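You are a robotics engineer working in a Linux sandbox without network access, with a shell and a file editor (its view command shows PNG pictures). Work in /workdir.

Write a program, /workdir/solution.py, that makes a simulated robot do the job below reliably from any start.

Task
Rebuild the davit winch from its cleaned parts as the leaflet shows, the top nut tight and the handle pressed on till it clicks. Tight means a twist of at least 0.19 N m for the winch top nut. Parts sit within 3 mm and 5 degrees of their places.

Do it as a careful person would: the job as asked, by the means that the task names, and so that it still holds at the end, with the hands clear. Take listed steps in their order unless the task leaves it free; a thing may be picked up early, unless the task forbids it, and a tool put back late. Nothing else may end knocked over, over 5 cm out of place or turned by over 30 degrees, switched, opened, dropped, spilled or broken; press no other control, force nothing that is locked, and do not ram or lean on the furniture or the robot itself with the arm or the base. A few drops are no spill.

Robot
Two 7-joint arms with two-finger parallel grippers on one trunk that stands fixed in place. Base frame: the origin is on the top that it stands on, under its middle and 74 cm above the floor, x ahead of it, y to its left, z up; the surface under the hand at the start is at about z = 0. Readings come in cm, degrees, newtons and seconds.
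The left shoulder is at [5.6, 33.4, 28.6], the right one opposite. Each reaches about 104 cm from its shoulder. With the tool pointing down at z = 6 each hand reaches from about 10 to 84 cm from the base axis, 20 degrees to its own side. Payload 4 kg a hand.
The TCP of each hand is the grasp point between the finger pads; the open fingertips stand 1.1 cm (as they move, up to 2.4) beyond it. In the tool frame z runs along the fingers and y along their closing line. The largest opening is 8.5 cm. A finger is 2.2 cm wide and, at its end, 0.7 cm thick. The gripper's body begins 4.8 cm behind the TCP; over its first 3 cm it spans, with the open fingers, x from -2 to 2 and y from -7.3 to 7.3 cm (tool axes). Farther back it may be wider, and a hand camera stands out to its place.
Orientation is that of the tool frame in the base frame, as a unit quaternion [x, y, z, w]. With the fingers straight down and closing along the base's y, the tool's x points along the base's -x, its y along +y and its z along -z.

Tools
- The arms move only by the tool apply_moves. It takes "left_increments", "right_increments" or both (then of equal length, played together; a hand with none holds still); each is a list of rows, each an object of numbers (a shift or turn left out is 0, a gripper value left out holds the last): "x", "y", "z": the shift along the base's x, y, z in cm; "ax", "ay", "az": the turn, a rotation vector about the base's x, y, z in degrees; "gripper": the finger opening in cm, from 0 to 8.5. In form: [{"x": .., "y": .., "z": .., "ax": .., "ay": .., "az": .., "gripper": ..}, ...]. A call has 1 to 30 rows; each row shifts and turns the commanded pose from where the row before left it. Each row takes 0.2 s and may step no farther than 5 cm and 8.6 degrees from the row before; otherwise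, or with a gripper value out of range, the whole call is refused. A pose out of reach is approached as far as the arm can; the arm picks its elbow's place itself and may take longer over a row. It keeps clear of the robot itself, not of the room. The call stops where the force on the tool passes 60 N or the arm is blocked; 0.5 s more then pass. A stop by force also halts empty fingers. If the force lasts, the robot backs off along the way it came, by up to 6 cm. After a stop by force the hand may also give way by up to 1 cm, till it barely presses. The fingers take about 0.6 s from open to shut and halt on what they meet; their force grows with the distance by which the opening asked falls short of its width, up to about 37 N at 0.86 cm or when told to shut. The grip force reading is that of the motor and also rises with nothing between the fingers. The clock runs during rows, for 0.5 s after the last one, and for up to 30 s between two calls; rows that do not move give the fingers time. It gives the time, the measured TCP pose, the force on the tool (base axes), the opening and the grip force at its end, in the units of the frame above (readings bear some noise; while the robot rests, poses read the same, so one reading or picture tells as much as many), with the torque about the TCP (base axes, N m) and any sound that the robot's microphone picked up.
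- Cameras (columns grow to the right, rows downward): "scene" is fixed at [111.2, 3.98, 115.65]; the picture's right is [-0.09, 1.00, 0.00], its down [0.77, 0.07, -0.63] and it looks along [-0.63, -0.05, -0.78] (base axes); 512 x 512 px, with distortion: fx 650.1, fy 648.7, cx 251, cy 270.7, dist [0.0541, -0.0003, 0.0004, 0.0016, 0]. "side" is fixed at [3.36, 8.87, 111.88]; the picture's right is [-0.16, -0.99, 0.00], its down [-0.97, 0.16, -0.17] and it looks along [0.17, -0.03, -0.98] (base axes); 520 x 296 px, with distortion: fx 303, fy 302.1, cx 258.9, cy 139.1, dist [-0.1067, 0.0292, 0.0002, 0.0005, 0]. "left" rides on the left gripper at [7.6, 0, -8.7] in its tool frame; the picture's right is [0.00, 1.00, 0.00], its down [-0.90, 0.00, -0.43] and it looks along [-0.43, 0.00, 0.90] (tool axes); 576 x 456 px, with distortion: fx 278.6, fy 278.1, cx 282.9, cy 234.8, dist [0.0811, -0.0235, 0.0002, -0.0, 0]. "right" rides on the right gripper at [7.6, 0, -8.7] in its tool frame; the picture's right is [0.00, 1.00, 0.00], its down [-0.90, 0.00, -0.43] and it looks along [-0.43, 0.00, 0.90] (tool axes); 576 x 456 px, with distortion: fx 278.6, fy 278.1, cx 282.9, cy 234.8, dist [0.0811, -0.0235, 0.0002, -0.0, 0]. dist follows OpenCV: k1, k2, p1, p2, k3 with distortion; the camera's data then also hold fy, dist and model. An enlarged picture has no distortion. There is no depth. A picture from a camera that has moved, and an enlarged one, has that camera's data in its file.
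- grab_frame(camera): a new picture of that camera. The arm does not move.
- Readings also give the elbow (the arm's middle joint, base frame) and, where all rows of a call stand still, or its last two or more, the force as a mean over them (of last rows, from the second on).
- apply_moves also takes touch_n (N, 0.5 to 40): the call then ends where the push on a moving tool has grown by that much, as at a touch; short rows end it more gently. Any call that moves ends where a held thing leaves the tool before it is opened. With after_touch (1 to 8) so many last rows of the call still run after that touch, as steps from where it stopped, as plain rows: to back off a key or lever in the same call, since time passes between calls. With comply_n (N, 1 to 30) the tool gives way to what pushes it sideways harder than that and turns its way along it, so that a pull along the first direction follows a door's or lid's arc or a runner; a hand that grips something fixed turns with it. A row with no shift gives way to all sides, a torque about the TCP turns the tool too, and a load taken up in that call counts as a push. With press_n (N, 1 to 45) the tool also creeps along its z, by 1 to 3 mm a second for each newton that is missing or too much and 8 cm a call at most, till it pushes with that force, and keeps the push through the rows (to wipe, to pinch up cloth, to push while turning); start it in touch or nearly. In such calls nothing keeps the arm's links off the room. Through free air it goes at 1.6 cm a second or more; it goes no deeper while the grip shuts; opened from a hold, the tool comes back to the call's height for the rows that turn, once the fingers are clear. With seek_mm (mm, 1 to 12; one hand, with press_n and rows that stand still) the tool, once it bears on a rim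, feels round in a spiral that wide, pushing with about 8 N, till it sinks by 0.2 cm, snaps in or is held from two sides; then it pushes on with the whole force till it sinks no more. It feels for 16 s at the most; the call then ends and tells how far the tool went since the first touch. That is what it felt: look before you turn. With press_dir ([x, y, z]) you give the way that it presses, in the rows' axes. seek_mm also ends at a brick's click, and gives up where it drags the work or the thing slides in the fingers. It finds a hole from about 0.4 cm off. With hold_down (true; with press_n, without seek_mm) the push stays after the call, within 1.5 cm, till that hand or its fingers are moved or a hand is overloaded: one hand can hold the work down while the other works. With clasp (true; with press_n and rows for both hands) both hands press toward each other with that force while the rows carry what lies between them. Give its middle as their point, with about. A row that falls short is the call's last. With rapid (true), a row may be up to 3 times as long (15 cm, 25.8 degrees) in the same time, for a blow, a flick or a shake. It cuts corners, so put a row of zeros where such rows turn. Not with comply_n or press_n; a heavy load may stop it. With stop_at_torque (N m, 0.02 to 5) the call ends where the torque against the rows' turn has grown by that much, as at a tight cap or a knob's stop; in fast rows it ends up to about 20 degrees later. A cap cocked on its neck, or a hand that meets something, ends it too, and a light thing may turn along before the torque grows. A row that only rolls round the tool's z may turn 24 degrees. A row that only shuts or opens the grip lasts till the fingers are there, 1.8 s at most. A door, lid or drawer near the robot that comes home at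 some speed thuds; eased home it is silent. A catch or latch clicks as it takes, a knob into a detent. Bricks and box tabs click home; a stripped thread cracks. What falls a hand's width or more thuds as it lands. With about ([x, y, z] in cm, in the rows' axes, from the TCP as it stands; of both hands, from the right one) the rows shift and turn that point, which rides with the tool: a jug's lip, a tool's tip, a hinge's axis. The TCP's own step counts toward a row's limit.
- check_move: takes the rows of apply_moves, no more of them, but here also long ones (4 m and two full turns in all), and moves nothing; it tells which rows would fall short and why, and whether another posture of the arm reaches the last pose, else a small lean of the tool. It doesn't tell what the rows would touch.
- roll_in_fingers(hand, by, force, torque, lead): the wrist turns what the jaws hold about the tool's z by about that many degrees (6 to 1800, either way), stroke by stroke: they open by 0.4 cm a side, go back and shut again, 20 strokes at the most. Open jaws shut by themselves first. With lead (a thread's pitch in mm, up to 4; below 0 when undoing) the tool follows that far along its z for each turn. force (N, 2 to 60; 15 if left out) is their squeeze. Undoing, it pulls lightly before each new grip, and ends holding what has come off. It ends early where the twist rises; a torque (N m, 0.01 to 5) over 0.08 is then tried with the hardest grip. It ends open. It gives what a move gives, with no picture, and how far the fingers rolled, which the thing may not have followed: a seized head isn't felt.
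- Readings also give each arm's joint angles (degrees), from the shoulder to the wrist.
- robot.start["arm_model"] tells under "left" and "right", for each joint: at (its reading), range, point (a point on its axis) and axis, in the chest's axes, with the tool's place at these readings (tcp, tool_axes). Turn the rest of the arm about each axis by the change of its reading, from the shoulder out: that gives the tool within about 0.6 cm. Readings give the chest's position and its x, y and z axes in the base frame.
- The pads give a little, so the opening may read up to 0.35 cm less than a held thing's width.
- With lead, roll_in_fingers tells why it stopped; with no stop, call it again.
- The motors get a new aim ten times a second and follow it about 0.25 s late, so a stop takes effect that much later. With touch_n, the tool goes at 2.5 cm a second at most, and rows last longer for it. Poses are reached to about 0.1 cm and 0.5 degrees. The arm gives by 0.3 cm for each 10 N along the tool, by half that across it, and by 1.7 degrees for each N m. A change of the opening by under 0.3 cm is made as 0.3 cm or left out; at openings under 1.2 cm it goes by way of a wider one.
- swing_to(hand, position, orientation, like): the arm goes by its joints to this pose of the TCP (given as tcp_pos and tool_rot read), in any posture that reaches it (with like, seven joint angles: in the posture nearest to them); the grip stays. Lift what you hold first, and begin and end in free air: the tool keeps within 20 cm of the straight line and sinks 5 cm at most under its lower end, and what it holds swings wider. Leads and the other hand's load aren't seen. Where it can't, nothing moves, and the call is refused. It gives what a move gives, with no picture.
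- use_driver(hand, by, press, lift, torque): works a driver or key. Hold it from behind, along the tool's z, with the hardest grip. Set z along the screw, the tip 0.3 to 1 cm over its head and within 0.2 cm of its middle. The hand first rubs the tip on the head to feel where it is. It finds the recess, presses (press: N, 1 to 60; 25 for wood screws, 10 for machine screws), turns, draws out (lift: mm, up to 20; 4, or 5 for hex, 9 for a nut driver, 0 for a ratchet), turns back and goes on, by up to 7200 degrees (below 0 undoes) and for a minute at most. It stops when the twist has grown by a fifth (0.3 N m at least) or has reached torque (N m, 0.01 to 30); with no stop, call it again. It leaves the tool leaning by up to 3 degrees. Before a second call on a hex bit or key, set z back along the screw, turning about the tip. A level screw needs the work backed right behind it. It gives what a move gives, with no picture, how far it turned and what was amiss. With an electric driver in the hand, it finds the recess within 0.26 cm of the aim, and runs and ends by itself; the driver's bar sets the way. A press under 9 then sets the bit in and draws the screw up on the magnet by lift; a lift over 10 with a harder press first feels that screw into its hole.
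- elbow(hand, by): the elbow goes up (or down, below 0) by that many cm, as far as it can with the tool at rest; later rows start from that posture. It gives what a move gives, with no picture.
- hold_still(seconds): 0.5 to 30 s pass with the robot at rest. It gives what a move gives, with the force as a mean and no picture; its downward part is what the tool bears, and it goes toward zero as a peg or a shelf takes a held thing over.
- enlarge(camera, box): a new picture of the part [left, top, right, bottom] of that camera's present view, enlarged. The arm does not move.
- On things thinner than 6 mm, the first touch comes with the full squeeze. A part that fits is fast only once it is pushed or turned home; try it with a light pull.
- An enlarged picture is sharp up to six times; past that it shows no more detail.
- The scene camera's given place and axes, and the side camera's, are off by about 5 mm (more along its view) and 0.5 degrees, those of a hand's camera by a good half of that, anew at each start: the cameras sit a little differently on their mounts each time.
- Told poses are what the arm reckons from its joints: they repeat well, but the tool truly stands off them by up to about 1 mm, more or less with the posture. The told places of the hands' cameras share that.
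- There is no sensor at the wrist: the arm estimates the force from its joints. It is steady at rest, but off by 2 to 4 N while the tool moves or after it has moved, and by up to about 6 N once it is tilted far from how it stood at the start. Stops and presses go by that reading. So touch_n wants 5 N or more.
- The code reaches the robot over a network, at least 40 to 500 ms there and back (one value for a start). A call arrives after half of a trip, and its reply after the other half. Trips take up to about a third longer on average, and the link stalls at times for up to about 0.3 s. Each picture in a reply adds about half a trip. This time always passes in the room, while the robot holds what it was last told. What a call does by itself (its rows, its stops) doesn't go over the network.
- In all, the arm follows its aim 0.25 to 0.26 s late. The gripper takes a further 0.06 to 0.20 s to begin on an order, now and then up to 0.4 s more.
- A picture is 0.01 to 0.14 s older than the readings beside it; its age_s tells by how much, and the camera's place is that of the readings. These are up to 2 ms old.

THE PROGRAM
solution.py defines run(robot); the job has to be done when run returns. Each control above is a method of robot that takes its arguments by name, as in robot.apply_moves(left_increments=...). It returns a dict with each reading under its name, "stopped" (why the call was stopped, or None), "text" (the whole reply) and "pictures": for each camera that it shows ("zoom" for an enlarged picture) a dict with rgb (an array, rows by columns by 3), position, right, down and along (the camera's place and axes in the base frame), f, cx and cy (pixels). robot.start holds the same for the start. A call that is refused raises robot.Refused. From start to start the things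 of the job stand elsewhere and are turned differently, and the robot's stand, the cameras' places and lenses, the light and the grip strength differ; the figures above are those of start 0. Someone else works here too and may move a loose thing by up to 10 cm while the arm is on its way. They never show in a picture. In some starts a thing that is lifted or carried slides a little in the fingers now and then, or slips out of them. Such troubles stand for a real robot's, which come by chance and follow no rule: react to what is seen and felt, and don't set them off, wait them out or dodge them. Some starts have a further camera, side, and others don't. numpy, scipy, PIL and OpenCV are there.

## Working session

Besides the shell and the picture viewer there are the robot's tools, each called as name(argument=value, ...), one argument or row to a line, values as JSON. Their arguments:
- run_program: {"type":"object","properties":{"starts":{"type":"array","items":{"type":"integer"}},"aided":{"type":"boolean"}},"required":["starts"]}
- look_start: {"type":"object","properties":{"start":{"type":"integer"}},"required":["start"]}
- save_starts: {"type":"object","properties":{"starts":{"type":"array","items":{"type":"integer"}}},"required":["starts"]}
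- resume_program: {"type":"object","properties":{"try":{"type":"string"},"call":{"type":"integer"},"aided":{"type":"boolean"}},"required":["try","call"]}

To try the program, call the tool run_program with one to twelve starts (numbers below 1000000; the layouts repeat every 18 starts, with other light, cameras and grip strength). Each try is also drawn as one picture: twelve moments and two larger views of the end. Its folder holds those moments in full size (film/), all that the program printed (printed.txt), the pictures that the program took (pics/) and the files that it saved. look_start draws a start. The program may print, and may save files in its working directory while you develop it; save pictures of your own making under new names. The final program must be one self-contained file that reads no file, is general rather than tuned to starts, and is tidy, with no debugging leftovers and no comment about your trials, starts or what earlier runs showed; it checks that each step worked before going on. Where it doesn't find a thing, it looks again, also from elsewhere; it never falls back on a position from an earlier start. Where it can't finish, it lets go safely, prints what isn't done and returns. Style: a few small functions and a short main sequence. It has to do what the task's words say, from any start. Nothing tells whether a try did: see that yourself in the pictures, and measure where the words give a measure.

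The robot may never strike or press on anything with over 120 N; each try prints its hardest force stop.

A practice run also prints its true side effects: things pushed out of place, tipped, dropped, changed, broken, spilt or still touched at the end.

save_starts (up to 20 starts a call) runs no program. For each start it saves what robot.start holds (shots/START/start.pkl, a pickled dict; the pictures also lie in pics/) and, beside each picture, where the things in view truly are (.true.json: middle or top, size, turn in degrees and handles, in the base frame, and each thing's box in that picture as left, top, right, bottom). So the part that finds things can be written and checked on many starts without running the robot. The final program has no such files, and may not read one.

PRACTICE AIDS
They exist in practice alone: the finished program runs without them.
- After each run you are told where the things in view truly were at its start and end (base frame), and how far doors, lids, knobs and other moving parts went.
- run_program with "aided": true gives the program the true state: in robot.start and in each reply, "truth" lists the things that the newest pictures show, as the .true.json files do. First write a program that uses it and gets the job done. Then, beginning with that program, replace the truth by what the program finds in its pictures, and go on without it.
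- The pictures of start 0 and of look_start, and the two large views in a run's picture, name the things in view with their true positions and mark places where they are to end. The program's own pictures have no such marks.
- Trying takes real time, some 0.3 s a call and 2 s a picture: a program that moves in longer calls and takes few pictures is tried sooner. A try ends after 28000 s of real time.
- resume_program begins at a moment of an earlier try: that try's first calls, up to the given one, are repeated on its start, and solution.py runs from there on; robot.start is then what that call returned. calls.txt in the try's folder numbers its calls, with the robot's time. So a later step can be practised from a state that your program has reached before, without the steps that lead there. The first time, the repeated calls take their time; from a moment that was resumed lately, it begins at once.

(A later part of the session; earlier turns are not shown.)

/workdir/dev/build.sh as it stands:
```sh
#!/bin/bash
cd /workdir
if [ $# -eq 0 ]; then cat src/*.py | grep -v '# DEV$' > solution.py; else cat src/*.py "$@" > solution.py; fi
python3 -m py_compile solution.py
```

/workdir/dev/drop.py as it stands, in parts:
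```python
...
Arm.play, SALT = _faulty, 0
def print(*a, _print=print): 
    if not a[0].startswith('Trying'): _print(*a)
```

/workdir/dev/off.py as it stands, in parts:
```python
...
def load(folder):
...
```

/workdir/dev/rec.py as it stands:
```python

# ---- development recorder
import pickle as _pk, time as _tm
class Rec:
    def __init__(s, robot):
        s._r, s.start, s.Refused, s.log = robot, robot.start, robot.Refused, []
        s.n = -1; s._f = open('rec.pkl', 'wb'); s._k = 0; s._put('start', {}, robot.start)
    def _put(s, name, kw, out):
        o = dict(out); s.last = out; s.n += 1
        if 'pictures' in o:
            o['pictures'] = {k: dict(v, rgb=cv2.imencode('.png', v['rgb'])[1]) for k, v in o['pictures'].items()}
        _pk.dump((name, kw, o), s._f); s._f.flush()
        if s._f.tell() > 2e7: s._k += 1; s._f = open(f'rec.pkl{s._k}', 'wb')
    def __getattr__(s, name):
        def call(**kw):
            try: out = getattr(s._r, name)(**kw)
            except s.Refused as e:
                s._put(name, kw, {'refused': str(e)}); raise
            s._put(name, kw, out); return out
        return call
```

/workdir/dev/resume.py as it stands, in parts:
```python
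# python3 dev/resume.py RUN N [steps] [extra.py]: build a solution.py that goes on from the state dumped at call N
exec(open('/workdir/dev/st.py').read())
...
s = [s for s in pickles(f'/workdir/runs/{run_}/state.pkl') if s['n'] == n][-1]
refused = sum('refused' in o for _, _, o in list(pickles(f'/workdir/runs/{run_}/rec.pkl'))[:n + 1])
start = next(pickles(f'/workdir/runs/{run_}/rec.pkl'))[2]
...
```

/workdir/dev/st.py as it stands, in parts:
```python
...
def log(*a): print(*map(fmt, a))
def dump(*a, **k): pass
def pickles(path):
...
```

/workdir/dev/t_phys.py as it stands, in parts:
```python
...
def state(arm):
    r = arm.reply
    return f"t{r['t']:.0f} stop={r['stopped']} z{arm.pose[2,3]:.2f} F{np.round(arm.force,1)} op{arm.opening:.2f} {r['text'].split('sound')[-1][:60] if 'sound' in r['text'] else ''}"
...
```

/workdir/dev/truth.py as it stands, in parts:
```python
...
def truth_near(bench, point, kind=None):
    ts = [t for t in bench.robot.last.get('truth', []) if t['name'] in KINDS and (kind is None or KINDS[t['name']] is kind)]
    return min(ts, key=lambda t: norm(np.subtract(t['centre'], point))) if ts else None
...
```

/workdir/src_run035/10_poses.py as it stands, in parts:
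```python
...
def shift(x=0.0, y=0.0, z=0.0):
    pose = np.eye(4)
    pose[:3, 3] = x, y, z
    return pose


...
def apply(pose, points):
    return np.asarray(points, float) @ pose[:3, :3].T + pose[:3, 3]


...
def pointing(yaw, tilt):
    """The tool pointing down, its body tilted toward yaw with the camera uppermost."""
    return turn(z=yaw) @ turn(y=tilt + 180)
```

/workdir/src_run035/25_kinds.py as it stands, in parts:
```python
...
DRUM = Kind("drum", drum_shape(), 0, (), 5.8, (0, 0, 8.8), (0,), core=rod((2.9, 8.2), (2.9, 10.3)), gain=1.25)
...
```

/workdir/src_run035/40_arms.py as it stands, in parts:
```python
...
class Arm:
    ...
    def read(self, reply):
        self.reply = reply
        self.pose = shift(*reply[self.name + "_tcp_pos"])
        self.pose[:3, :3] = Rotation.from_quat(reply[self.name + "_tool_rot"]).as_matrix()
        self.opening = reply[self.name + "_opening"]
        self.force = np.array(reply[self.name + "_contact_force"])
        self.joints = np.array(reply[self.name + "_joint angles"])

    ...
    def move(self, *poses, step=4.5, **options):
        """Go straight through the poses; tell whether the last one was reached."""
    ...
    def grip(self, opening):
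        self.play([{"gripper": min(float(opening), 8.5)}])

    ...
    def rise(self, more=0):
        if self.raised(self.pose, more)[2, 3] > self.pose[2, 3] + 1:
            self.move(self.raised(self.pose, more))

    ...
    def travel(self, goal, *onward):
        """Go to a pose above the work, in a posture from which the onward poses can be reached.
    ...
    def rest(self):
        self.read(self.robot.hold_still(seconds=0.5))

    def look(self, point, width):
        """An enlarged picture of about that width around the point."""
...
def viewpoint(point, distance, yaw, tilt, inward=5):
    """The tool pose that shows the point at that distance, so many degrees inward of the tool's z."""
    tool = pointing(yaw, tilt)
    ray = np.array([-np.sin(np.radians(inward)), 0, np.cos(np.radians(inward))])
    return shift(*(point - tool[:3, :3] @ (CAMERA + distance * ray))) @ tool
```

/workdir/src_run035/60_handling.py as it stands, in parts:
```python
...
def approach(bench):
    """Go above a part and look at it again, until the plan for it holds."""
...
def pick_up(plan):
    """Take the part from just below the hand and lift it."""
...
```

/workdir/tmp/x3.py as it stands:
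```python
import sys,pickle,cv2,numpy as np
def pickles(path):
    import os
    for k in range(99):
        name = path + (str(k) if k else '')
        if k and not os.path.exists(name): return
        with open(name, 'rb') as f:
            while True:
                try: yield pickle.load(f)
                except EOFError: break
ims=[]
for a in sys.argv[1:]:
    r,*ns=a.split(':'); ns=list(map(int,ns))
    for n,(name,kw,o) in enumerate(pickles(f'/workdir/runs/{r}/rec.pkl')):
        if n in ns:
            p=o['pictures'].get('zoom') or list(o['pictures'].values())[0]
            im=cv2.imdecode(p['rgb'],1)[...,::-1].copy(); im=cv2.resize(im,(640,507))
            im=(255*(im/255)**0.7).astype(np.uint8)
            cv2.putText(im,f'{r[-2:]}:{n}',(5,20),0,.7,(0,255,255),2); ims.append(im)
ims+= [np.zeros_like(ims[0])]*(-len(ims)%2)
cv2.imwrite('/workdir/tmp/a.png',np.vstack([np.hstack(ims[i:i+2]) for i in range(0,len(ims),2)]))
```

run_program(
  starts=[123,112,113,114,115,119,120,121],
)

```text
start 123: the program crashed; ended at 7 s after 2 calls; force stops 0; side effects: none; picture: runs/035_start123/film.png
truly, at the start (base frame, cm): large winch gear middle [25.6, 15.4, 1.9], turned -90.0 degrees; small winch gear middle [16.7, 23.9, 0.7], turned 160.0 degrees; small winch gear middle [31.0, 38.4, 1.9], turned -117.0 degrees; small winch gear middle [22.1, 32.2, 1.9], turned 8.0 degrees; gear carrier middle [43.2, 20.4, 2.2], turned 31.0 degrees; winch pawl middle [47.2, -2.3, 1.9], turned -59.0 degrees; winch pawl middle [19.2, 36.9, 2.2], turned -148.0 degrees; winch pawl middle [22.8, 37.8, 1.9], turned -118.0 degrees; roller bearing middle [48.4, 30.7, 2.5], turned 5.0 degrees; bearing spacer middle [50.4, 34.8, 2.0], turned -91.0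 degrees; roller bearing middle [42.7, 30.5, 2.5], turned -67.0 degrees; winch drum middle [43.1, -17.6, 6.4], turned -90.0 degrees; winch top plate middle [45.6, -30.6, 2.3], turned -90.0 degrees; winch top nut middle [34.6, -40.7, 0.6], turned -7.0 degrees; winch handle middle [25.6, -21.1, 4.9], turned -90.0 degrees; winch pedestal middle [35.6, 1.4, 9.1], turned -90.0 degrees
truly, at the end (base frame, cm): large winch gear middle [25.6, 15.4, 1.9], turned -90.0 degrees; small winch gear middle [16.7, 23.9, 0.7], turned 160.0 degrees; small winch gear middle [31.0, 38.4, 1.9], turned -117.0 degrees; small winch gear middle [22.1, 32.2, 1.9], turned 8.0 degrees; gear carrier middle [43.2, 20.4, 2.2], turned 31.0 degrees; winch pawl middle [47.2, -2.3, 1.9], turned -59.0 degrees; winch pawl middle [19.2, 36.9, 2.2], turned -148.0 degrees; winch pawl middle [22.8, 37.8, 1.9], turned -118.0 degrees; roller bearing middle [48.4, 30.7, 2.5], turned 5.0 degrees; bearing spacer middle [50.4, 34.8, 2.0], turned -91.0 degrees; roller bearing middle [42.7, 30.5, 2.5], turned -67.0 degrees; winch drum middle [43.1, -17.6, 6.4], turned -90.0 degrees; winch top plate middle [45.6, -30.6, 2.3], turned -90.0 degrees; winch top nut middle [34.6, -40.7, 0.6], turned -7.0 degrees; winch handle middle [25.6, -21.1, 4.9], turned -90.0 degrees; winch pedestal middle [35.6, 1.4, 9.1], turned -90.0 degrees
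Traceback (most recent call last):
  File "solution.py", line 1582, in run
    get_bearings(bench)
    ~~~~~~~~~~~~^^^^^^^
  File "solution.py", line 973, in get_bearings
    arm = bench.use(bench.arms[1])
  File "solution.py", line 913, in use
    self.other(arm).park()
    ~~~~~~~~~~~~~~~~~~~~^^
  File "solution.py", line 796, in park
    self.travel(spot)
    ~~~~~~~~~~~^^^^^^
  File "solution.py", line 783, in travel
    if route and self.follow(route) and (self.load or attempt or abs(self.joints[4] - joints[4]) < 100):
                 ~~~~~~~~~~~^^^^^^^
  File "solution.py", line 684, in follow
    return self.move(*route)
           ~~~~~~~~~^^^^^^^^
  File "solution.py", line 672, in move
    self.play(rows[first:first + 30], **options)
    ~~~~~~~~~^^^^^^^^^^^^^^^^^^^^^^^^^^^^^^^^^^^
  File "solution.py", line 1671, in _faulty
    _play(self, rows, **options)
    ~~~~~^^^^^^^^^^^^^^^^^^^^^^^
  File "solution.py", line 663, in play
    log('    play', self.name, len(rows), options, self.reply['t'], self.pose[:3, 3], self.force, self.opening, self.reply['stopped'], self.reply.get('heard', ''))  # DEV
    ~~~^^^^^^^^^^^^^^^^^^^^^^^^^^^^^^^^^^^^^^^^^^^^^^^^^^^^^^^^^^^^^^^^^^^^^^^^^^^^^^^^^^^^^^^^^^^^^^^^^^^^^^^^^^^^^^^^^^^^^^^^^^^^^^^^^^^^^^^^^^^^^^^^^^^^^^^^^^^^
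  File "solution.py", line 1629, in log
    with open('log.txt', 'a') as f: print(*map(fmt, a), file=f)
                                    ~~~~~^^^^^^^^^^^^^^^^^^^^^^
TypeError: print() got an unexpected keyword argument 'file'

start 112: the program crashed; ended at 8 s after 2 calls; force stops 0; side effects: none; picture: runs/035_start112/film.png
truly, at the start (base frame, cm): large winch gear middle [25.6, 15.4, 1.9], turned -90.0 degrees; small winch gear middle [16.7, 33.0, 0.7], turned 23.0 degrees; small winch gear middle [25.9, 40.0, 2.2], turned 163.0 degrees; small winch gear middle [31.4, 25.9, 1.9], turned 14.0 degrees; gear carrier middle [44.1, 17.9, 2.2], turned -78.0 degrees; winch pawl middle [49.4, 9.7, 1.9], turned 21.0 degrees; winch pawl middle [20.2, 26.6, 1.9], turned 47.0 degrees; winch pawl middle [15.7, 38.0, 0.5], turned -68.0 degrees; roller bearing middle [47.7, 29.6, 2.5], turned -55.0 degrees; bearing spacer middle [32.8, 35.4, 2.0], turned 9.0 degrees; roller bearing middle [41.6, 39.4, 2.7], turned -149.0 degrees; winch drum middle [44.8, -12.1, 6.4], turned 176.0 degrees; winch top plate middle [45.6, -30.6, 2.3], turned -90.0 degrees; winch top nut middle [35.6, -25.1, 1.8], turned 119.0 degrees; winch handle middle [25.6, -21.1, 4.9], turned -90.0 degrees; winch pedestal middle [35.6, 1.4, 9.1], turned -90.0 degrees
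truly, at the end (base frame, cm): large winch gear middle [25.6, 15.4, 1.9], turned -90.0 degrees; small winch gear middle [16.7, 33.0, 0.7], turned 23.0 degrees; small winch gear middle [25.9, 40.0, 2.2], turned 163.0 degrees; small winch gear middle [31.4, 25.9, 1.9], turned 14.0 degrees; gear carrier middle [44.1, 17.9, 2.2], turned -78.0 degrees; winch pawl middle [49.4, 9.7, 1.9], turned 21.0 degrees; winch pawl middle [20.2, 26.6, 1.9], turned 47.0 degrees; winch pawl middle [15.7, 38.0, 0.5], turned -68.0 degrees; roller bearing middle [47.7, 29.6, 2.5], turned -55.0 degrees; bearing spacer middle [32.8, 35.4, 2.0], turned 9.0 degrees; roller bearing middle [41.6, 39.4, 2.7], turned -149.0 degrees; winch drum middle [44.8, -12.1, 6.4], turned 176.0 degrees; winch top plate middle [45.6, -30.6, 2.3], turned -90.0 degrees; winch top nut middle [35.6, -25.1, 1.8], turned 119.0 degrees; winch handle middle [25.6, -21.1, 4.9], turned -90.0 degrees; winch pedestal middle [35.6, 1.4, 9.1], turned -90.0 degrees
Traceback (most recent call last):
  File "solution.py", line 1582, in run
    get_bearings(bench)
    ~~~~~~~~~~~~^^^^^^^
  File "solution.py", line 973, in get_bearings
    arm = bench.use(bench.arms[1])
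  File "solution.py", line 913, in use
    self.other(arm).park()
    ~~~~~~~~~~~~~~~~~~~~^^
  File "solution.py", line 796, in park
    self.travel(spot)
    ~~~~~~~~~~~^^^^^^
  File "solution.py", line 783, in travel
    if route and self.follow(route) and (self.load or attempt or abs(self.joints[4] - joints[4]) < 100):
                 ~~~~~~~~~~~^^^^^^^
  File "solution.py", line 684, in follow
    return self.move(*route)
           ~~~~~~~~~^^^^^^^^
  File "solution.py", line 672, in move
    self.play(rows[first:first + 30], **options)
    ~~~~~~~~~^^^^^^^^^^^^^^^^^^^^^^^^^^^^^^^^^^^
  File "solution.py", line 1671, in _faulty
    _play(self, rows, **options)
    ~~~~~^^^^^^^^^^^^^^^^^^^^^^^
  File "solution.py", line 663, in play
    log('    play', self.name, len(rows), options, self.reply['t'], self.pose[:3, 3], self.force, self.opening, self.reply['stopped'], self.reply.get('heard', ''))  # DEV
    ~~~^^^^^^^^^^^^^^^^^^^^^^^^^^^^^^^^^^^^^^^^^^^^^^^^^^^^^^^^^^^^^^^^^^^^^^^^^^^^^^^^^^^^^^^^^^^^^^^^^^^^^^^^^^^^^^^^^^^^^^^^^^^^^^^^^^^^^^^^^^^^^^^^^^^^^^^^^^^^
  File "solution.py", line 1629, in log
    with open('log.txt', 'a') as f: print(*map(fmt, a), file=f)
                                    ~~~~~^^^^^^^^^^^^^^^^^^^^^^
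TypeError: print() got an unexpected keyword argument 'file'

start 113: the program crashed; ended at 7 s after 2 calls; force stops 0; side effects: none; picture: runs/035_start113/film.png
truly, at the start (base frame, cm): large winch gear middle [10.2, -10.0, 0.7], turned 77.0 degrees; small winch gear middle [11.2, 26.0, 0.7], turned -37.0 degrees; small winch gear middle [27.5, 27.0, 1.9], turned 94.0 degrees; small winch gear middle [23.1, 26.8, 1.9], turned -149.0 degrees; gear carrier middle [37.8, 8.0, 2.2], turned 107.0 degrees; winch pawl middle [28.7, 6.2, 1.9], turned -20.0 degrees; winch pawl middle [15.1, 21.0, 1.9], turned -93.0 degrees; winch pawl middle [15.5, 0.2, 1.9], turned -86.0 degrees; roller bearing middle [40.3, 19.5, 2.5], turned -11.0 degrees; bearing spacer middle [33.6, 21.2, 2.0], turned -173.0 degrees; roller bearing middle [50.9, 17.0, 1.3], turned 3.0 degrees; winch drum middle [38.7, -25.7, 6.4], turned -5.0 degrees; winch top plate middle [40.6, -40.6, 2.3], turned -90.0 degrees; winch top nut middle [30.5, -35.6, 1.8], turned -59.0 degrees; winch handle middle [20.6, -31.1, 4.9], turned -90.0 degrees; winch leaflet middle [58.9, -12.2, 13.3], turned -90.0 degrees
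truly, at the end (base frame, cm): large winch gear middle [10.2, -10.0, 0.7], turned 77.0 degrees; small winch gear middle [11.2, 26.0, 0.7], turned -37.0 degrees; small winch gear middle [27.5, 27.0, 1.9], turned 94.0 degrees; small winch gear middle [23.1, 26.8, 1.9], turned -149.0 degrees; gear carrier middle [37.8, 8.0, 2.2], turned 107.0 degrees; winch pawl middle [28.7, 6.2, 1.9], turned -20.0 degrees; winch pawl middle [15.1, 21.0, 1.9], turned -93.0 degrees; winch pawl middle [15.5, 0.2, 1.9], turned -86.0 degrees; roller bearing middle [40.3, 19.5, 2.5], turned -11.0 degrees; bearing spacer middle [33.6, 21.2, 2.0], turned -173.0 degrees; roller bearing middle [50.9, 17.0, 1.3], turned 3.0 degrees; winch drum middle [38.7, -25.7, 6.4], turned -5.0 degrees; winch top plate middle [40.6, -40.6, 2.3], turned -90.0 degrees; winch top nut middle [30.5, -35.6, 1.8], turned -59.0 degrees; winch handle middle [20.6, -31.1, 4.9], turned -90.0 degrees; winch leaflet middle [58.9, -12.2, 13.3], turned -90.0 degrees
Traceback (most recent call last):
  File "solution.py", line 1582, in run
    get_bearings(bench)
    ~~~~~~~~~~~~^^^^^^^
  File "solution.py", line 973, in get_bearings
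    arm = bench.use(bench.arms[1])
  File "solution.py", line 913, in use
    self.other(arm).park()
    ~~~~~~~~~~~~~~~~~~~~^^
  File "solution.py", line 796, in park
    self.travel(spot)
    ~~~~~~~~~~~^^^^^^
  File "solution.py", line 783, in travel
    if route and self.follow(route) and (self.load or attempt or abs(self.joints[4] - joints[4]) < 100):
                 ~~~~~~~~~~~^^^^^^^
  File "solution.py", line 684, in follow
    return self.move(*route)
           ~~~~~~~~~^^^^^^^^
  File "solution.py", line 672, in move
    self.play(rows[first:first + 30], **options)
    ~~~~~~~~~^^^^^^^^^^^^^^^^^^^^^^^^^^^^^^^^^^^
  File "solution.py", line 1671, in _faulty
    _play(self, rows, **options)
    ~~~~~^^^^^^^^^^^^^^^^^^^^^^^
  File "solution.py", line 663, in play
    log('    play', self.name, len(rows), options, self.reply['t'], self.pose[:3, 3], self.force, self.opening, self.reply['stopped'], self.reply.get('heard', ''))  # DEV
    ~~~^^^^^^^^^^^^^^^^^^^^^^^^^^^^^^^^^^^^^^^^^^^^^^^^^^^^^^^^^^^^^^^^^^^^^^^^^^^^^^^^^^^^^^^^^^^^^^^^^^^^^^^^^^^^^^^^^^^^^^^^^^^^^^^^^^^^^^^^^^^^^^^^^^^^^^^^^^^^
  File "solution.py", line 1629, in log
    with open('log.txt', 'a') as f: print(*map(fmt, a), file=f)
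                                    ~~~~~^^^^^^^^^^^^^^^^^^^^^^
TypeError: print() got an unexpected keyword argument 'file'

start 114: the program crashed; ended at 7 s after 2 calls; force stops 0; side effects: none; picture: runs/035_start114/film.png
truly, at the start (base frame, cm): large winch gear middle [16.1, 32.0, 0.7], turned 32.0 degrees; small winch gear middle [21.8, 39.2, 1.9], turned 117.0 degrees; small winch gear middle [31.6, 27.0, 1.9], turned -80.0 degrees; small winch gear middle [27.3, 34.5, 1.9], turned 50.0 degrees; gear carrier middle [41.2, 19.6, 2.2], turned -179.0 degrees; winch pawl middle [46.3, 7.8, 1.9], turned 78.0 degrees; winch pawl middle [16.9, 4.2, 0.7], turned -55.0 degrees; winch pawl middle [33.6, 29.7, 1.9], turned 30.0 degrees; roller bearing middle [55.0, 35.3, 1.3], turned 94.0 degrees; bearing spacer middle [39.3, 38.5, 2.0], turned -46.0 degrees; roller bearing middle [47.8, 39.6, 2.8], turned 140.0 degrees; winch drum middle [43.1, -17.6, 6.4], turned -90.0 degrees; winch top plate middle [45.6, -30.6, 2.3], turned -90.0 degrees; winch top nut middle [55.1, -30.7, 0.6], turned 100.0 degrees; winch handle middle [25.6, -21.1, 4.9], turned -90.0 degrees; winch pedestal middle [35.6, 1.4, 9.1], turned -90.0 degrees
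truly, at the end (base frame, cm): large winch gear middle [16.1, 32.0, 0.7], turned 32.0 degrees; small winch gear middle [21.8, 39.2, 1.9], turned 117.0 degrees; small winch gear middle [31.6, 27.0, 1.9], turned -80.0 degrees; small winch gear middle [27.3, 34.5, 1.9], turned 50.0 degrees; gear carrier middle [41.2, 19.6, 2.2], turned -179.0 degrees; winch pawl middle [46.3, 7.8, 1.9], turned 78.0 degrees; winch pawl middle [33.6, 29.7, 1.9], turned 30.0 degrees; roller bearing middle [55.0, 35.3, 1.3], turned 94.0 degrees; bearing spacer middle [39.3, 38.5, 2.0], turned -46.0 degrees; roller bearing middle [47.8, 39.6, 2.8], turned 140.0 degrees; winch drum middle [43.1, -17.6, 6.4], turned -90.0 degrees; winch top plate middle [45.6, -30.6, 2.3], turned -90.0 degrees; winch top nut middle [55.1, -30.7, 0.6], turned 100.0 degrees; winch handle middle [25.6, -21.1, 4.9], turned -90.0 degrees; winch pedestal middle [35.6, 1.4, 9.1], turned -90.0 degrees; winch work board middle [35.6, 1.4, 1.4], turned -90.0 degrees
Traceback (most recent call last):
  File "solution.py", line 1582, in run
    get_bearings(bench)
    ~~~~~~~~~~~~^^^^^^^
  File "solution.py", line 973, in get_bearings
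    arm = bench.use(bench.arms[1])
  File "solution.py", line 913, in use
    self.other(arm).park()
    ~~~~~~~~~~~~~~~~~~~~^^
  File "solution.py", line 796, in park
    self.travel(spot)
    ~~~~~~~~~~~^^^^^^
  File "solution.py", line 783, in travel
    if route and self.follow(route) and (self.load or attempt or abs(self.joints[4] - joints[4]) < 100):
                 ~~~~~~~~~~~^^^^^^^
  File "solution.py", line 684, in follow
    return self.move(*route)
           ~~~~~~~~~^^^^^^^^
  File "solution.py", line 672, in move
    self.play(rows[first:first + 30], **options)
    ~~~~~~~~~^^^^^^^^^^^^^^^^^^^^^^^^^^^^^^^^^^^
  File "solution.py", line 1671, in _faulty
    _play(self, rows, **options)
    ~~~~~^^^^^^^^^^^^^^^^^^^^^^^
  File "solution.py", line 663, in play
    log('    play', self.name, len(rows), options, self.reply['t'], self.pose[:3, 3], self.force, self.opening, self.reply['stopped'], self.reply.get('heard', ''))  # DEV
    ~~~^^^^^^^^^^^^^^^^^^^^^^^^^^^^^^^^^^^^^^^^^^^^^^^^^^^^^^^^^^^^^^^^^^^^^^^^^^^^^^^^^^^^^^^^^^^^^^^^^^^^^^^^^^^^^^^^^^^^^^^^^^^^^^^^^^^^^^^^^^^^^^^^^^^^^^^^^^^^
  File "solution.py", line 1629, in log
    with open('log.txt', 'a') as f: print(*map(fmt, a), file=f)
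                                    ~~~~~^^^^^^^^^^^^^^^^^^^^^^
TypeError: print() got an unexpected keyword argument 'file'

start 115: the program crashed; ended at 8 s after 2 calls; force stops 0; side effects: none; picture: runs/035_start115/film.png
truly, at the start (base frame, cm): large winch gear middle [16.1, 30.7, 0.7], turned 65.0 degrees; small winch gear middle [16.8, 10.5, 0.7], turned 5.0 degrees; small winch gear middle [23.9, 37.9, 1.9], turned -124.0 degrees; small winch gear middle [15.8, 25.0, 0.7], turned -151.0 degrees; gear carrier middle [44.1, 17.9, 2.2], turned -78.0 degrees; winch pawl middle [33.7, 16.2, 1.9], turned -20.0 degrees; winch pawl middle [16.1, -1.6, 0.5], turned 78.0 degrees; winch pawl middle [26.6, 38.1, 1.9], turned 148.0 degrees; roller bearing middle [43.0, 28.7, 2.5], turned -27.0 degrees; bearing spacer middle [38.4, 38.4, 2.0], turned -137.0 degrees; roller bearing middle [46.6, 35.4, 2.5], turned -90.0 degrees; winch drum middle [43.1, -17.6, 6.4], turned -90.0 degrees; winch top plate middle [45.6, -30.6, 2.3], turned -90.0 degrees; winch top nut middle [37.0, -26.1, 1.8], turned 31.0 degrees; winch handle middle [25.6, -21.1, 4.9], turned -90.0 degrees; winch pedestal middle [35.6, 1.4, 9.1], turned -90.0 degrees
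truly, at the end (base frame, cm): large winch gear middle [16.1, 30.7, 0.7], turned 65.0 degrees; small winch gear middle [16.8, 10.5, 0.7], turned 5.0 degrees; small winch gear middle [23.9, 37.9, 1.9], turned -124.0 degrees; small winch gear middle [15.8, 25.0, 0.7], turned -151.0 degrees; gear carrier middle [44.1, 17.9, 2.2], turned -78.0 degrees; winch pawl middle [33.7, 16.2, 1.9], turned -20.0 degrees; winch pawl middle [16.1, -1.6, 0.5], turned 78.0 degrees; winch pawl middle [26.6, 38.1, 1.9], turned 148.0 degrees; roller bearing middle [43.0, 28.7, 2.5], turned -27.0 degrees; bearing spacer middle [38.4, 38.4, 2.0], turned -137.0 degrees; roller bearing middle [46.6, 35.4, 2.5], turned -90.0 degrees; winch drum middle [43.1, -17.6, 6.4], turned -90.0 degrees; winch top plate middle [45.6, -30.6, 2.3], turned -90.0 degrees; winch top nut middle [37.0, -26.1, 1.8], turned 31.0 degrees; winch handle middle [25.6, -21.1, 4.9], turned -90.0 degrees; winch pedestal middle [35.6, 1.4, 9.1], turned -90.0 degrees
Traceback (most recent call last):
  File "solution.py", line 1582, in run
    get_bearings(bench)
    ~~~~~~~~~~~~^^^^^^^
  File "solution.py", line 973, in get_bearings
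    arm = bench.use(bench.arms[1])
  File "solution.py", line 913, in use
    self.other(arm).park()
    ~~~~~~~~~~~~~~~~~~~~^^
  File "solution.py", line 796, in park
    self.travel(spot)
    ~~~~~~~~~~~^^^^^^
  File "solution.py", line 783, in travel
    if route and self.follow(route) and (self.load or attempt or abs(self.joints[4] - joints[4]) < 100):
                 ~~~~~~~~~~~^^^^^^^
  File "solution.py", line 684, in follow
    return self.move(*route)
           ~~~~~~~~~^^^^^^^^
  File "solution.py", line 672, in move
    self.play(rows[first:first + 30], **options)
    ~~~~~~~~~^^^^^^^^^^^^^^^^^^^^^^^^^^^^^^^^^^^
  File "solution.py", line 1671, in _faulty
    _play(self, rows, **options)
    ~~~~~^^^^^^^^^^^^^^^^^^^^^^^
  File "solution.py", line 663, in play
    log('    play', self.name, len(rows), options, self.reply['t'], self.pose[:3, 3], self.force, self.opening, self.reply['stopped'], self.reply.get('heard', ''))  # DEV
    ~~~^^^^^^^^^^^^^^^^^^^^^^^^^^^^^^^^^^^^^^^^^^^^^^^^^^^^^^^^^^^^^^^^^^^^^^^^^^^^^^^^^^^^^^^^^^^^^^^^^^^^^^^^^^^^^^^^^^^^^^^^^^^^^^^^^^^^^^^^^^^^^^^^^^^^^^^^^^^^
  File "solution.py", line 1629, in log
    with open('log.txt', 'a') as f: print(*map(fmt, a), file=f)
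                                    ~~~~~^^^^^^^^^^^^^^^^^^^^^^
TypeError: print() got an unexpected keyword argument 'file'

start 119: the program crashed; ended at 7 s after 2 calls; force stops 0; side effects: none; picture: runs/035_start119/film.png
truly, at the start (base frame, cm): large winch gear middle [25.0, 9.0, 1.9], turned -90.0 degrees; small winch gear middle [47.0, 28.9, 2.4], turned 55.0 degrees; small winch gear middle [28.0, 31.9, 1.9], turned 72.0 degrees; small winch gear middle [23.7, 28.9, 2.4], turned 102.0 degrees; gear carrier middle [43.5, 11.5, 2.2], turned -78.0 degrees; winch pawl middle [33.1, 9.8, 1.9], turned -20.0 degrees; winch pawl middle [27.5, 28.1, 1.9], turned -162.0 degrees; winch pawl middle [33.0, 23.3, 1.9], turned 30.0 degrees; roller bearing middle [42.3, 29.4, 2.5], turned -141.0 degrees; bearing spacer middle [54.6, 26.6, 0.8], turned 56.0 degrees; roller bearing middle [33.1, 32.4, 2.5], turned 101.0 degrees; winch drum middle [42.5, -24.0, 6.4], turned -90.0 degrees; winch top plate middle [45.0, -37.0, 2.3], turned -90.0 degrees; winch top nut middle [55.3, -30.8, 0.6], turned 51.0 degrees; winch handle middle [25.0, -27.5, 4.9], turned -90.0 degrees; winch pedestal middle [35.0, -5.0, 9.1], turned -90.0 degrees
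truly, at the end (base frame, cm): large winch gear middle [25.0, 9.0, 1.9], turned -90.0 degrees; small winch gear middle [47.0, 28.9, 2.4], turned 55.0 degrees; small winch gear middle [28.0, 31.9, 1.9], turned 72.0 degrees; small winch gear middle [23.7, 28.9, 2.4], turned 102.0 degrees; gear carrier middle [43.5, 11.5, 2.2], turned -78.0 degrees; winch pawl middle [33.1, 9.8, 1.9], turned -20.0 degrees; winch pawl middle [27.5, 28.1, 1.9], turned -162.0 degrees; winch pawl middle [33.0, 23.3, 1.9], turned 30.0 degrees; roller bearing middle [42.3, 29.4, 2.5], turned -141.0 degrees; bearing spacer middle [54.6, 26.6, 0.8], turned 56.0 degrees; roller bearing middle [33.1, 32.4, 2.5], turned 101.0 degrees; winch drum middle [42.5, -24.0, 6.4], turned -90.0 degrees; winch top plate middle [45.0, -37.0, 2.3], turned -90.0 degrees; winch top nut middle [55.3, -30.8, 0.6], turned 51.0 degrees; winch handle middle [25.0, -27.5, 4.9], turned -90.0 degrees; winch pedestal middle [35.0, -5.0, 9.1], turned -90.0 degrees
Traceback (most recent call last):
  File "solution.py", line 1582, in run
    get_bearings(bench)
    ~~~~~~~~~~~~^^^^^^^
  File "solution.py", line 973, in get_bearings
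    arm = bench.use(bench.arms[1])
  File "solution.py", line 913, in use
    self.other(arm).park()
    ~~~~~~~~~~~~~~~~~~~~^^
  File "solution.py", line 796, in park
    self.travel(spot)
    ~~~~~~~~~~~^^^^^^
  File "solution.py", line 783, in travel
    if route and self.follow(route) and (self.load or attempt or abs(self.joints[4] - joints[4]) < 100):
                 ~~~~~~~~~~~^^^^^^^
  File "solution.py", line 684, in follow
    return self.move(*route)
           ~~~~~~~~~^^^^^^^^
  File "solution.py", line 672, in move
    self.play(rows[first:first + 30], **options)
    ~~~~~~~~~^^^^^^^^^^^^^^^^^^^^^^^^^^^^^^^^^^^
  File "solution.py", line 1671, in _faulty
    _play(self, rows, **options)
    ~~~~~^^^^^^^^^^^^^^^^^^^^^^^
  File "solution.py", line 663, in play
    log('    play', self.name, len(rows), options, self.reply['t'], self.pose[:3, 3], self.force, self.opening, self.reply['stopped'], self.reply.get('heard', ''))  # DEV
    ~~~^^^^^^^^^^^^^^^^^^^^^^^^^^^^^^^^^^^^^^^^^^^^^^^^^^^^^^^^^^^^^^^^^^^^^^^^^^^^^^^^^^^^^^^^^^^^^^^^^^^^^^^^^^^^^^^^^^^^^^^^^^^^^^^^^^^^^^^^^^^^^^^^^^^^^^^^^^^^
  File "solution.py", line 1629, in log
    with open('log.txt', 'a') as f: print(*map(fmt, a), file=f)
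                                    ~~~~~^^^^^^^^^^^^^^^^^^^^^^
TypeError: print() got an unexpected keyword argument 'file'

start 120: the program crashed; ended at 8 s after 2 calls; force stops 0; side effects: none; picture: runs/035_start120/film.png
truly, at the start (base frame, cm): large winch gear middle [16.1, 2.3, 0.7], turned -32.0 degrees; small winch gear middle [28.6, 37.6, 1.9], turned -171.0 degrees; small winch gear middle [21.3, 34.2, 1.9], turned 177.0 degrees; small winch gear middle [20.1, 29.5, 1.9], turned 0.0 degrees; gear carrier middle [44.1, 17.9, 2.2], turned -78.0 degrees; winch pawl middle [33.7, 16.2, 1.9], turned -20.0 degrees; winch pawl middle [20.0, 24.9, 1.9], turned 90.0 degrees; winch pawl middle [37.1, 10.7, 1.7], turned -82.0 degrees; roller bearing middle [45.7, 30.0, 2.5], turned -114.0 degrees; bearing spacer middle [44.7, 39.2, 2.2], turned -15.0 degrees; roller bearing middle [55.4, 36.8, 1.3], turned -44.0 degrees; winch drum middle [43.1, -17.6, 6.4], turned -90.0 degrees; winch top plate middle [45.6, -30.6, 2.3], turned -90.0 degrees; winch top nut middle [39.1, -40.7, 0.6], turned 76.0 degrees; winch handle middle [25.6, -21.1, 4.9], turned -90.0 degrees; winch pedestal middle [35.6, 1.4, 9.1], turned -90.0 degrees
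truly, at the end (base frame, cm): large winch gear middle [16.1, 2.3, 0.7], turned -32.0 degrees; small winch gear middle [28.6, 37.6, 1.9], turned -171.0 degrees; small winch gear middle [21.3, 34.2, 1.9], turned 177.0 degrees; small winch gear middle [20.1, 29.5, 1.9], turned 0.0 degrees; gear carrier middle [44.1, 17.9, 2.2], turned -78.0 degrees; winch pawl middle [33.7, 16.2, 1.9], turned -20.0 degrees; winch pawl middle [20.0, 24.9, 1.9], turned 90.0 degrees; winch pawl middle [37.1, 10.7, 1.7], turned -82.0 degrees; roller bearing middle [45.7, 30.0, 2.5], turned -114.0 degrees; bearing spacer middle [44.7, 39.2, 2.2], turned -15.0 degrees; roller bearing middle [55.4, 36.8, 1.3], turned -44.0 degrees; winch drum middle [43.1, -17.6, 6.4], turned -90.0 degrees; winch top plate middle [45.6, -30.6, 2.3], turned -90.0 degrees; winch top nut middle [39.1, -40.7, 0.6], turned 76.0 degrees; winch handle middle [25.6, -21.1, 4.9], turned -90.0 degrees; winch pedestal middle [35.6, 1.4, 9.1], turned -90.0 degrees
Traceback (most recent call last):
  File "solution.py", line 1582, in run
    get_bearings(bench)
    ~~~~~~~~~~~~^^^^^^^
  File "solution.py", line 973, in get_bearings
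    arm = bench.use(bench.arms[1])
  File "solution.py", line 913, in use
    self.other(arm).park()
    ~~~~~~~~~~~~~~~~~~~~^^
  File "solution.py", line 796, in park
    self.travel(spot)
    ~~~~~~~~~~~^^^^^^
  File "solution.py", line 783, in travel
    if route and self.follow(route) and (self.load or attempt or abs(self.joints[4] - joints[4]) < 100):
                 ~~~~~~~~~~~^^^^^^^
  File "solution.py", line 684, in follow
    return self.move(*route)
           ~~~~~~~~~^^^^^^^^
  File "solution.py", line 672, in move
    self.play(rows[first:first + 30], **options)
    ~~~~~~~~~^^^^^^^^^^^^^^^^^^^^^^^^^^^^^^^^^^^
  File "solution.py", line 1671, in _faulty
    _play(self, rows, **options)
    ~~~~~^^^^^^^^^^^^^^^^^^^^^^^
  File "solution.py", line 663, in play
    log('    play', self.name, len(rows), options, self.reply['t'], self.pose[:3, 3], self.force, self.opening, self.reply['stopped'], self.reply.get('heard', ''))  # DEV
    ~~~^^^^^^^^^^^^^^^^^^^^^^^^^^^^^^^^^^^^^^^^^^^^^^^^^^^^^^^^^^^^^^^^^^^^^^^^^^^^^^^^^^^^^^^^^^^^^^^^^^^^^^^^^^^^^^^^^^^^^^^^^^^^^^^^^^^^^^^^^^^^^^^^^^^^^^^^^^^^
  File "solution.py", line 1629, in log
    with open('log.txt', 'a') as f: print(*map(fmt, a), file=f)
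                                    ~~~~~^^^^^^^^^^^^^^^^^^^^^^
TypeError: print() got an unexpected keyword argument 'file'

start 121: the program crashed; ended at 8 s after 2 calls; force stops 0; side effects: none; picture: runs/035_start121/film.png
truly, at the start (base frame, cm): large winch gear middle [10.6, 6.7, 0.7], turned 122.0 degrees; small winch gear middle [27.3, 32.3, 1.9], turned 115.0 degrees; small winch gear middle [10.9, 23.1, 0.7], turned -80.0 degrees; small winch gear middle [16.0, 29.9, 1.9], turned 129.0 degrees; gear carrier middle [40.5, 17.1, 2.2], turned -87.0 degrees; winch pawl middle [28.7, 11.2, 1.9], turned -20.0 degrees; winch pawl middle [20.2, 34.7, 1.9], turned 10.0 degrees; winch pawl middle [15.8, 19.5, 1.9], turned -145.0 degrees; roller bearing middle [35.0, 28.5, 2.5], turned 153.0 degrees; bearing spacer middle [35.0, 32.5, 2.0], turned 8.0 degrees; roller bearing middle [42.0, 33.8, 2.5], turned 1.0 degrees; winch drum middle [38.1, -22.6, 6.4], turned -90.0 degrees; winch top plate middle [40.6, -35.6, 2.3], turned -90.0 degrees; winch top nut middle [30.6, -30.5, 1.8], turned 75.0 degrees; winch handle middle [20.6, -26.1, 4.9], turned -90.0 degrees; winch leaflet middle [58.5, -4.3, 13.3], turned -90.0 degrees
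truly, at the end (base frame, cm): large winch gear middle [10.6, 6.7, 0.7], turned 122.0 degrees; small winch gear middle [27.3, 32.3, 1.9], turned 115.0 degrees; small winch gear middle [10.9, 23.1, 0.7], turned -80.0 degrees; small winch gear middle [16.0, 29.9, 1.9], turned 129.0 degrees; gear carrier middle [40.5, 17.1, 2.2], turned -87.0 degrees; winch pawl middle [28.7, 11.2, 1.9], turned -20.0 degrees; winch pawl middle [20.2, 34.7, 1.9], turned 10.0 degrees; winch pawl middle [15.8, 19.5, 1.9], turned -145.0 degrees; roller bearing middle [35.0, 28.5, 2.5], turned 153.0 degrees; bearing spacer middle [35.0, 32.5, 2.0], turned 8.0 degrees; roller bearing middle [42.0, 33.8, 2.5], turned 1.0 degrees; winch drum middle [38.1, -22.6, 6.4], turned -90.0 degrees; winch top plate middle [40.6, -35.6, 2.3], turned -90.0 degrees; winch top nut middle [30.6, -30.5, 1.8], turned 75.0 degrees; winch handle middle [20.6, -26.1, 4.9], turned -90.0 degrees; winch leaflet middle [58.5, -4.3, 13.3], turned -90.0 degrees
Traceback (most recent call last):
  File "solution.py", line 1582, in run
    get_bearings(bench)
    ~~~~~~~~~~~~^^^^^^^
  File "solution.py", line 973, in get_bearings
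    arm = bench.use(bench.arms[1])
  File "solution.py", line 913, in use
    self.other(arm).park()
    ~~~~~~~~~~~~~~~~~~~~^^
  File "solution.py", line 796, in park
    self.travel(spot)
    ~~~~~~~~~~~^^^^^^
  File "solution.py", line 783, in travel
    if route and self.follow(route) and (self.load or attempt or abs(self.joints[4] - joints[4]) < 100):
                 ~~~~~~~~~~~^^^^^^^
  File "solution.py", line 684, in follow
    return self.move(*route)
           ~~~~~~~~~^^^^^^^^
  File "solution.py", line 672, in move
    self.play(rows[first:first + 30], **options)
    ~~~~~~~~~^^^^^^^^^^^^^^^^^^^^^^^^^^^^^^^^^^^
  File "solution.py", line 1671, in _faulty
    _play(self, rows, **options)
    ~~~~~^^^^^^^^^^^^^^^^^^^^^^^
  File "solution.py", line 663, in play
    log('    play', self.name, len(rows), options, self.reply['t'], self.pose[:3, 3], self.force, self.opening, self.reply['stopped'], self.reply.get('heard', ''))  # DEV
    ~~~^^^^^^^^^^^^^^^^^^^^^^^^^^^^^^^^^^^^^^^^^^^^^^^^^^^^^^^^^^^^^^^^^^^^^^^^^^^^^^^^^^^^^^^^^^^^^^^^^^^^^^^^^^^^^^^^^^^^^^^^^^^^^^^^^^^^^^^^^^^^^^^^^^^^^^^^^^^^
  File "solution.py", line 1629, in log
    with open('log.txt', 'a') as f: print(*map(fmt, a), file=f)
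                                    ~~~~~^^^^^^^^^^^^^^^^^^^^^^
TypeError: print() got an unexpected keyword argument 'file'
```

```bash
cd /workdir && python3 - <<'E'
s = open('dev/drop.py').read()
s = s[:s.index('def print(')] + '''def print(*a, _print=print, **k):
    if not str(a[0]).startswith('Trying'): _print(*a, **k)
'''
open('dev/drop.py', 'w').write(s)
E
grep -E 'RESULT' runs/033_start104/log.txt | cut -c1-40 | tail -6
(cat dev/drop.py; echo "CHANCE['drum'] = 1; SALT = 1") > tmp/extra.py
N=$(grep -E 'RESULT' runs/033_start104/log.txt | grep bearing | tail -1 | awk '{print $2}'); OMP_NUM_THREADS=1 python3 - <<E
exec(open('/workdir/dev/st.py').read())
s=[s for s in pickles('/workdir/runs/033_start104/state.pkl') if s['n']==$N][-1]; print(s['step'], [(p[0],p[3]) for p in s['parts']])
E
```

```text
RESULT 371 spacer [   0.07    0.01    0.
RESULT 397 bearing [  0.01   0.01   0.07
RESULT 421 drum [ 0.1   0.08  0.03 -0.05
RESULT 445 top plate [  0.02  -0.01   0.
RESULT 530 top nut [  0.04   0.03   0.05
RESULT 573 handle [ 0.    0.05 -0.    0.
10 [('top nut', False), ('top plate', False), ('drum', False), ('small gear', True), ('handle', False), ('pawl', True), ('pawl', True), ('small gear', True), ('pawl', True), ('large gear', True), ('small gear', True), ('bearing', False), ('bearing', True), ('spacer', True), ('carrier', True)]
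```

```bash
cd /workdir && python3 - <<'E'
s = open('dev/resume.py').read()
s = s.replace("refused = sum(", """if s['what'] == 'identify':
    s['parts'][s['known']] = (*s['parts'][s['known']][:3], True); s['step'] += 1
refused = sum(""")
open('dev/resume.py', 'w').write(s)
E
cat > tmp/extra.py <<'E'
def prepare(bench):
    plan = approach(bench); pick_up(plan); arm = plan.arm
    tool = shift(36, 18, 0) @ pointing(-90, 68)
    tool = shift(z=1.25 - apply(tool @ arm.load.pose, DRUM.shape.corners)[:, 2].min()) @ tool
    tool = shift(0, -43) @ tool
    arm.travel(shift(z=10) @ tool); arm.move(tool, step=.7, touch_n=10)
    part = arm.load.part; arm.load = None; arm.grip(8.5); arm.move(shift(0, -4, 8) @ arm.pose, step=1); arm.rise(); bench.parts.remove(part)
    arm.robot.hold_still(seconds=10)
    for yaw, tilt in (-90, 30), (-180, 30), (-270, 25), (-180, 0):
        point = np.array([36, -21, 6.]); arm.travel(viewpoint(point, 36, yaw, tilt)); arm.rest(); arm.look(point, 24)
        dump(bench, 'identify', point=point, kinds=['drum'], known=None); log('TRUTH', bench.robot.n, truth_near(bench, point, DRUM))
E
(cat dev/drop.py; echo "CHANCE['drum'] = 0") >> tmp/extra.py
OMP_NUM_THREADS=1 python3 dev/resume.py 033_start104 397 0 tmp/extra.py
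```

```text
call 397
```

resume_program(
  try="033_start104",
  call=397,
  aided=true,
)

```text
start 104: the program crashed; ended at 840 s after 29 calls; force stops 0; side effects: none; picture: runs/036_start104/film.png
truly, at the start (base frame, cm): large winch gear middle [16.3, 34.1, 0.7], turned 20.0 degrees; small winch gear middle [29.9, 36.1, 1.9], turned 125.0 degrees; small winch gear middle [23.7, 30.6, 1.9], turned -87.0 degrees; small winch gear middle [15.6, 5.1, 0.7], turned -133.0 degrees; gear carrier middle [44.3, 17.2, 2.2], turned -113.0 degrees; winch pawl middle [45.4, 8.5, 1.9], turned -146.0 degrees; winch pawl middle [16.3, 20.5, 0.7], turned -31.0 degrees; winch pawl middle [23.5, 23.1, 1.9], turned 159.0 degrees; roller bearing middle [46.0, 27.0, 2.5], turned -90.0 degrees; bearing spacer middle [39.9, 36.7, 2.0], turned -54.0 degrees; roller bearing middle [45.8, 33.5, 2.5], turned -4.0 degrees; winch drum middle [44.4, -19.0, 6.4], turned -90.0 degrees; winch top plate middle [45.6, -32.0, 2.5], turned -90.0 degrees; winch top nut middle [34.9, -33.6, 1.8], turned -86.0 degrees; winch handle middle [15.8, -5.5, 1.3], turned 91.0 degrees; winch pedestal middle [37.0, 0.0, 9.1], turned -90.0 degrees
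truly, at the end (base frame, cm): large winch gear middle [37.0, 0.0, 3.9], turned 38.0 degrees; small winch gear middle [35.4, 2.8, 3.9], turned -27.0 degrees; small winch gear middle [40.3, 0.0, 3.9], turned -86.0 degrees; small winch gear middle [35.4, -2.9, 3.9], turned -169.0 degrees; gear carrier middle [37.0, 0.0, 5.6], turned -90.0 degrees; winch pawl middle [38.7, -2.9, 5.8], turned 31.0 degrees; roller bearing middle [37.0, 0.0, 7.8], turned -89.0 degrees; bearing spacer middle [37.1, 0.0, 9.9], turned -52.0 degrees; roller bearing middle [37.0, 0.0, 12.0], turned -9.0 degrees; winch drum middle [35.9, -26.6, 5.6], turned 66.0 degrees; winch top plate middle [45.6, -32.0, 2.5], turned -90.0 degrees; winch top nut middle [34.9, -33.6, 1.8], turned -86.0 degrees; winch handle middle [15.8, -5.5, 1.3], turned 91.0 degrees
truly, parts that move: watermaker pressure knob turns from 0 (shut) to 180 (open) degrees: 0 at the start, 0 to 0 on the way, 0 at the end
Traceback (most recent call last):
  File "solution.py", line 1666, in run
    prepare(bench)
    ~~~~~~~^^^^^^^
  File "solution.py", line 1678, in prepare
    point = np.array([36, -21, 6.]); arm.travel(viewpoint(point, 36, yaw, tilt)); arm.rest(); arm.look(point, 24)
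                                     ~~~~~~~~~~^^^^^^^^^^^^^^^^^^^^^^^^^^^^^^^^^
  File "solution.py", line 791, in travel
    raise Trouble("the arm does not get there")
<run_path>.Trouble: the arm does not get there
```

```bash
cd /workdir && grep TRUTH runs/036_start104/log.txt | cut -c1-400; tail -3 runs/036_start104/calls.txt; python3 tmp/x3.py 036_start104:$(grep TRUTH runs/036_start104/log.txt | awk '{print $2}' | paste -sd:)
```

```text
TRUTH 29 {'name': 'winch drum', 'centre': [35.9, -26.6, 5.6], 'size': [10.6, 10.6, 10.4], 'yaw': 66.0, 'tilt': 108, 'foot_top_z': [-2.0, 13.1]}
424 838.2 s apply_moves
425 839.4 s hold_still
426 839.5 s enlarge
```

View /workdir/tmp/a.png

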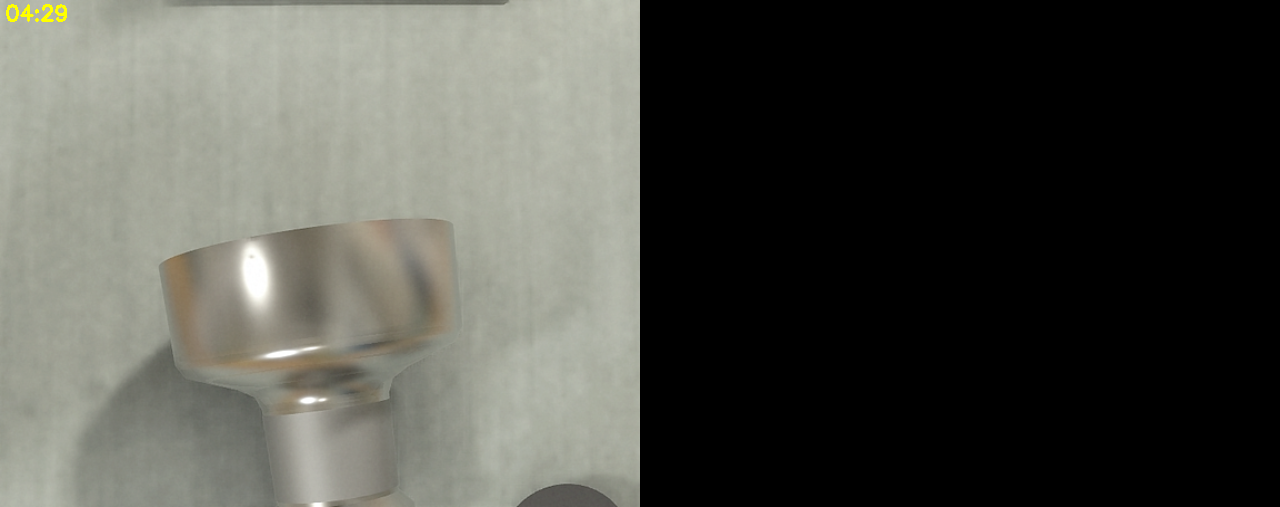

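```bash
cd /workdir && sed -i "s/^if s\['what'\] == 'identify':/if s['what'] == 'identify' and s['known'] is not None:/" dev/resume.py && cat > tmp/extra.py <<'E'
def prepare(bench):
    arm = bench.arm
    for yaw, tilt in (-90, 30), (-90, 55), (-180, 15), (-180, -25), (-270, 25), (-180, 0), (-130, 5), (-230, -10):
      with suppress(Trouble):
        point = np.array([36, -26.5, 5.6]); arm.travel(viewpoint(point, 34, yaw, tilt)); arm.rest(); arm.look(point, 19)
        dump(bench, 'identify', point=point, kinds=['drum'], known=None); log('TRUTH', bench.robot.n, truth_near(bench, point, DRUM))
E
OMP_NUM_THREADS=1 python3 dev/resume.py 036_start104 29 0 tmp/extra.py
```

```text
call 29
```

resume_program(
  try="036_start104",
  call=426,
  aided=true,
)

```text
start 104: the program ran to its end; ended at 884 s after 35 calls; force stops 0; side effects: none; picture: runs/037_start104/film.png
truly, at the start (base frame, cm): large winch gear middle [16.3, 34.1, 0.7], turned 20.0 degrees; small winch gear middle [29.9, 36.1, 1.9], turned 125.0 degrees; small winch gear middle [23.7, 30.6, 1.9], turned -87.0 degrees; small winch gear middle [15.6, 5.1, 0.7], turned -133.0 degrees; gear carrier middle [44.3, 17.2, 2.2], turned -113.0 degrees; winch pawl middle [45.4, 8.5, 1.9], turned -146.0 degrees; winch pawl middle [16.3, 20.5, 0.7], turned -31.0 degrees; winch pawl middle [23.5, 23.1, 1.9], turned 159.0 degrees; roller bearing middle [46.0, 27.0, 2.5], turned -90.0 degrees; bearing spacer middle [39.9, 36.7, 2.0], turned -54.0 degrees; roller bearing middle [45.8, 33.5, 2.5], turned -4.0 degrees; winch drum middle [44.4, -19.0, 6.4], turned -90.0 degrees; winch top plate middle [45.6, -32.0, 2.5], turned -90.0 degrees; winch top nut middle [34.9, -33.6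, 1.8], turned -86.0 degrees; winch handle middle [15.8, -5.5, 1.3], turned 91.0 degrees; winch pedestal middle [37.0, 0.0, 9.1], turned -90.0 degrees
truly, at the end (base frame, cm): small winch gear middle [35.4, -2.9, 3.9], turned -169.0 degrees; gear carrier middle [37.0, 0.0, 5.6], turned -90.0 degrees; winch pawl middle [38.7, -2.9, 5.8], turned 31.0 degrees; winch pawl middle [33.8, 0.1, 5.8], turned -89.0 degrees; winch pawl middle [38.8, 2.8, 5.8], turned 151.0 degrees; roller bearing middle [37.0, 0.0, 7.8], turned -89.0 degrees; bearing spacer middle [37.1, 0.0, 9.9], turned -52.0 degrees; roller bearing middle [37.0, 0.0, 12.0], turned -9.0 degrees; winch drum middle [35.9, -26.6, 5.6], turned 66.0 degrees; winch top plate middle [45.6, -32.0, 2.5], turned -90.0 degrees; winch top nut middle [34.9, -33.6, 1.8], turned -86.0 degrees; winch handle middle [15.8, -5.5, 1.3], turned 91.0 degrees; winch pedestal middle [37.0, 0.0, 9.1], turned -90.0 degrees; winch work board middle [37.0, 0.0, 1.4], turned -90.0 degrees
truly, parts that move: watermaker seacock turns from 0 (shut) to 90 (open) degrees: -0 at the start, -0 to -0 on the way, -0 at the end
done
```

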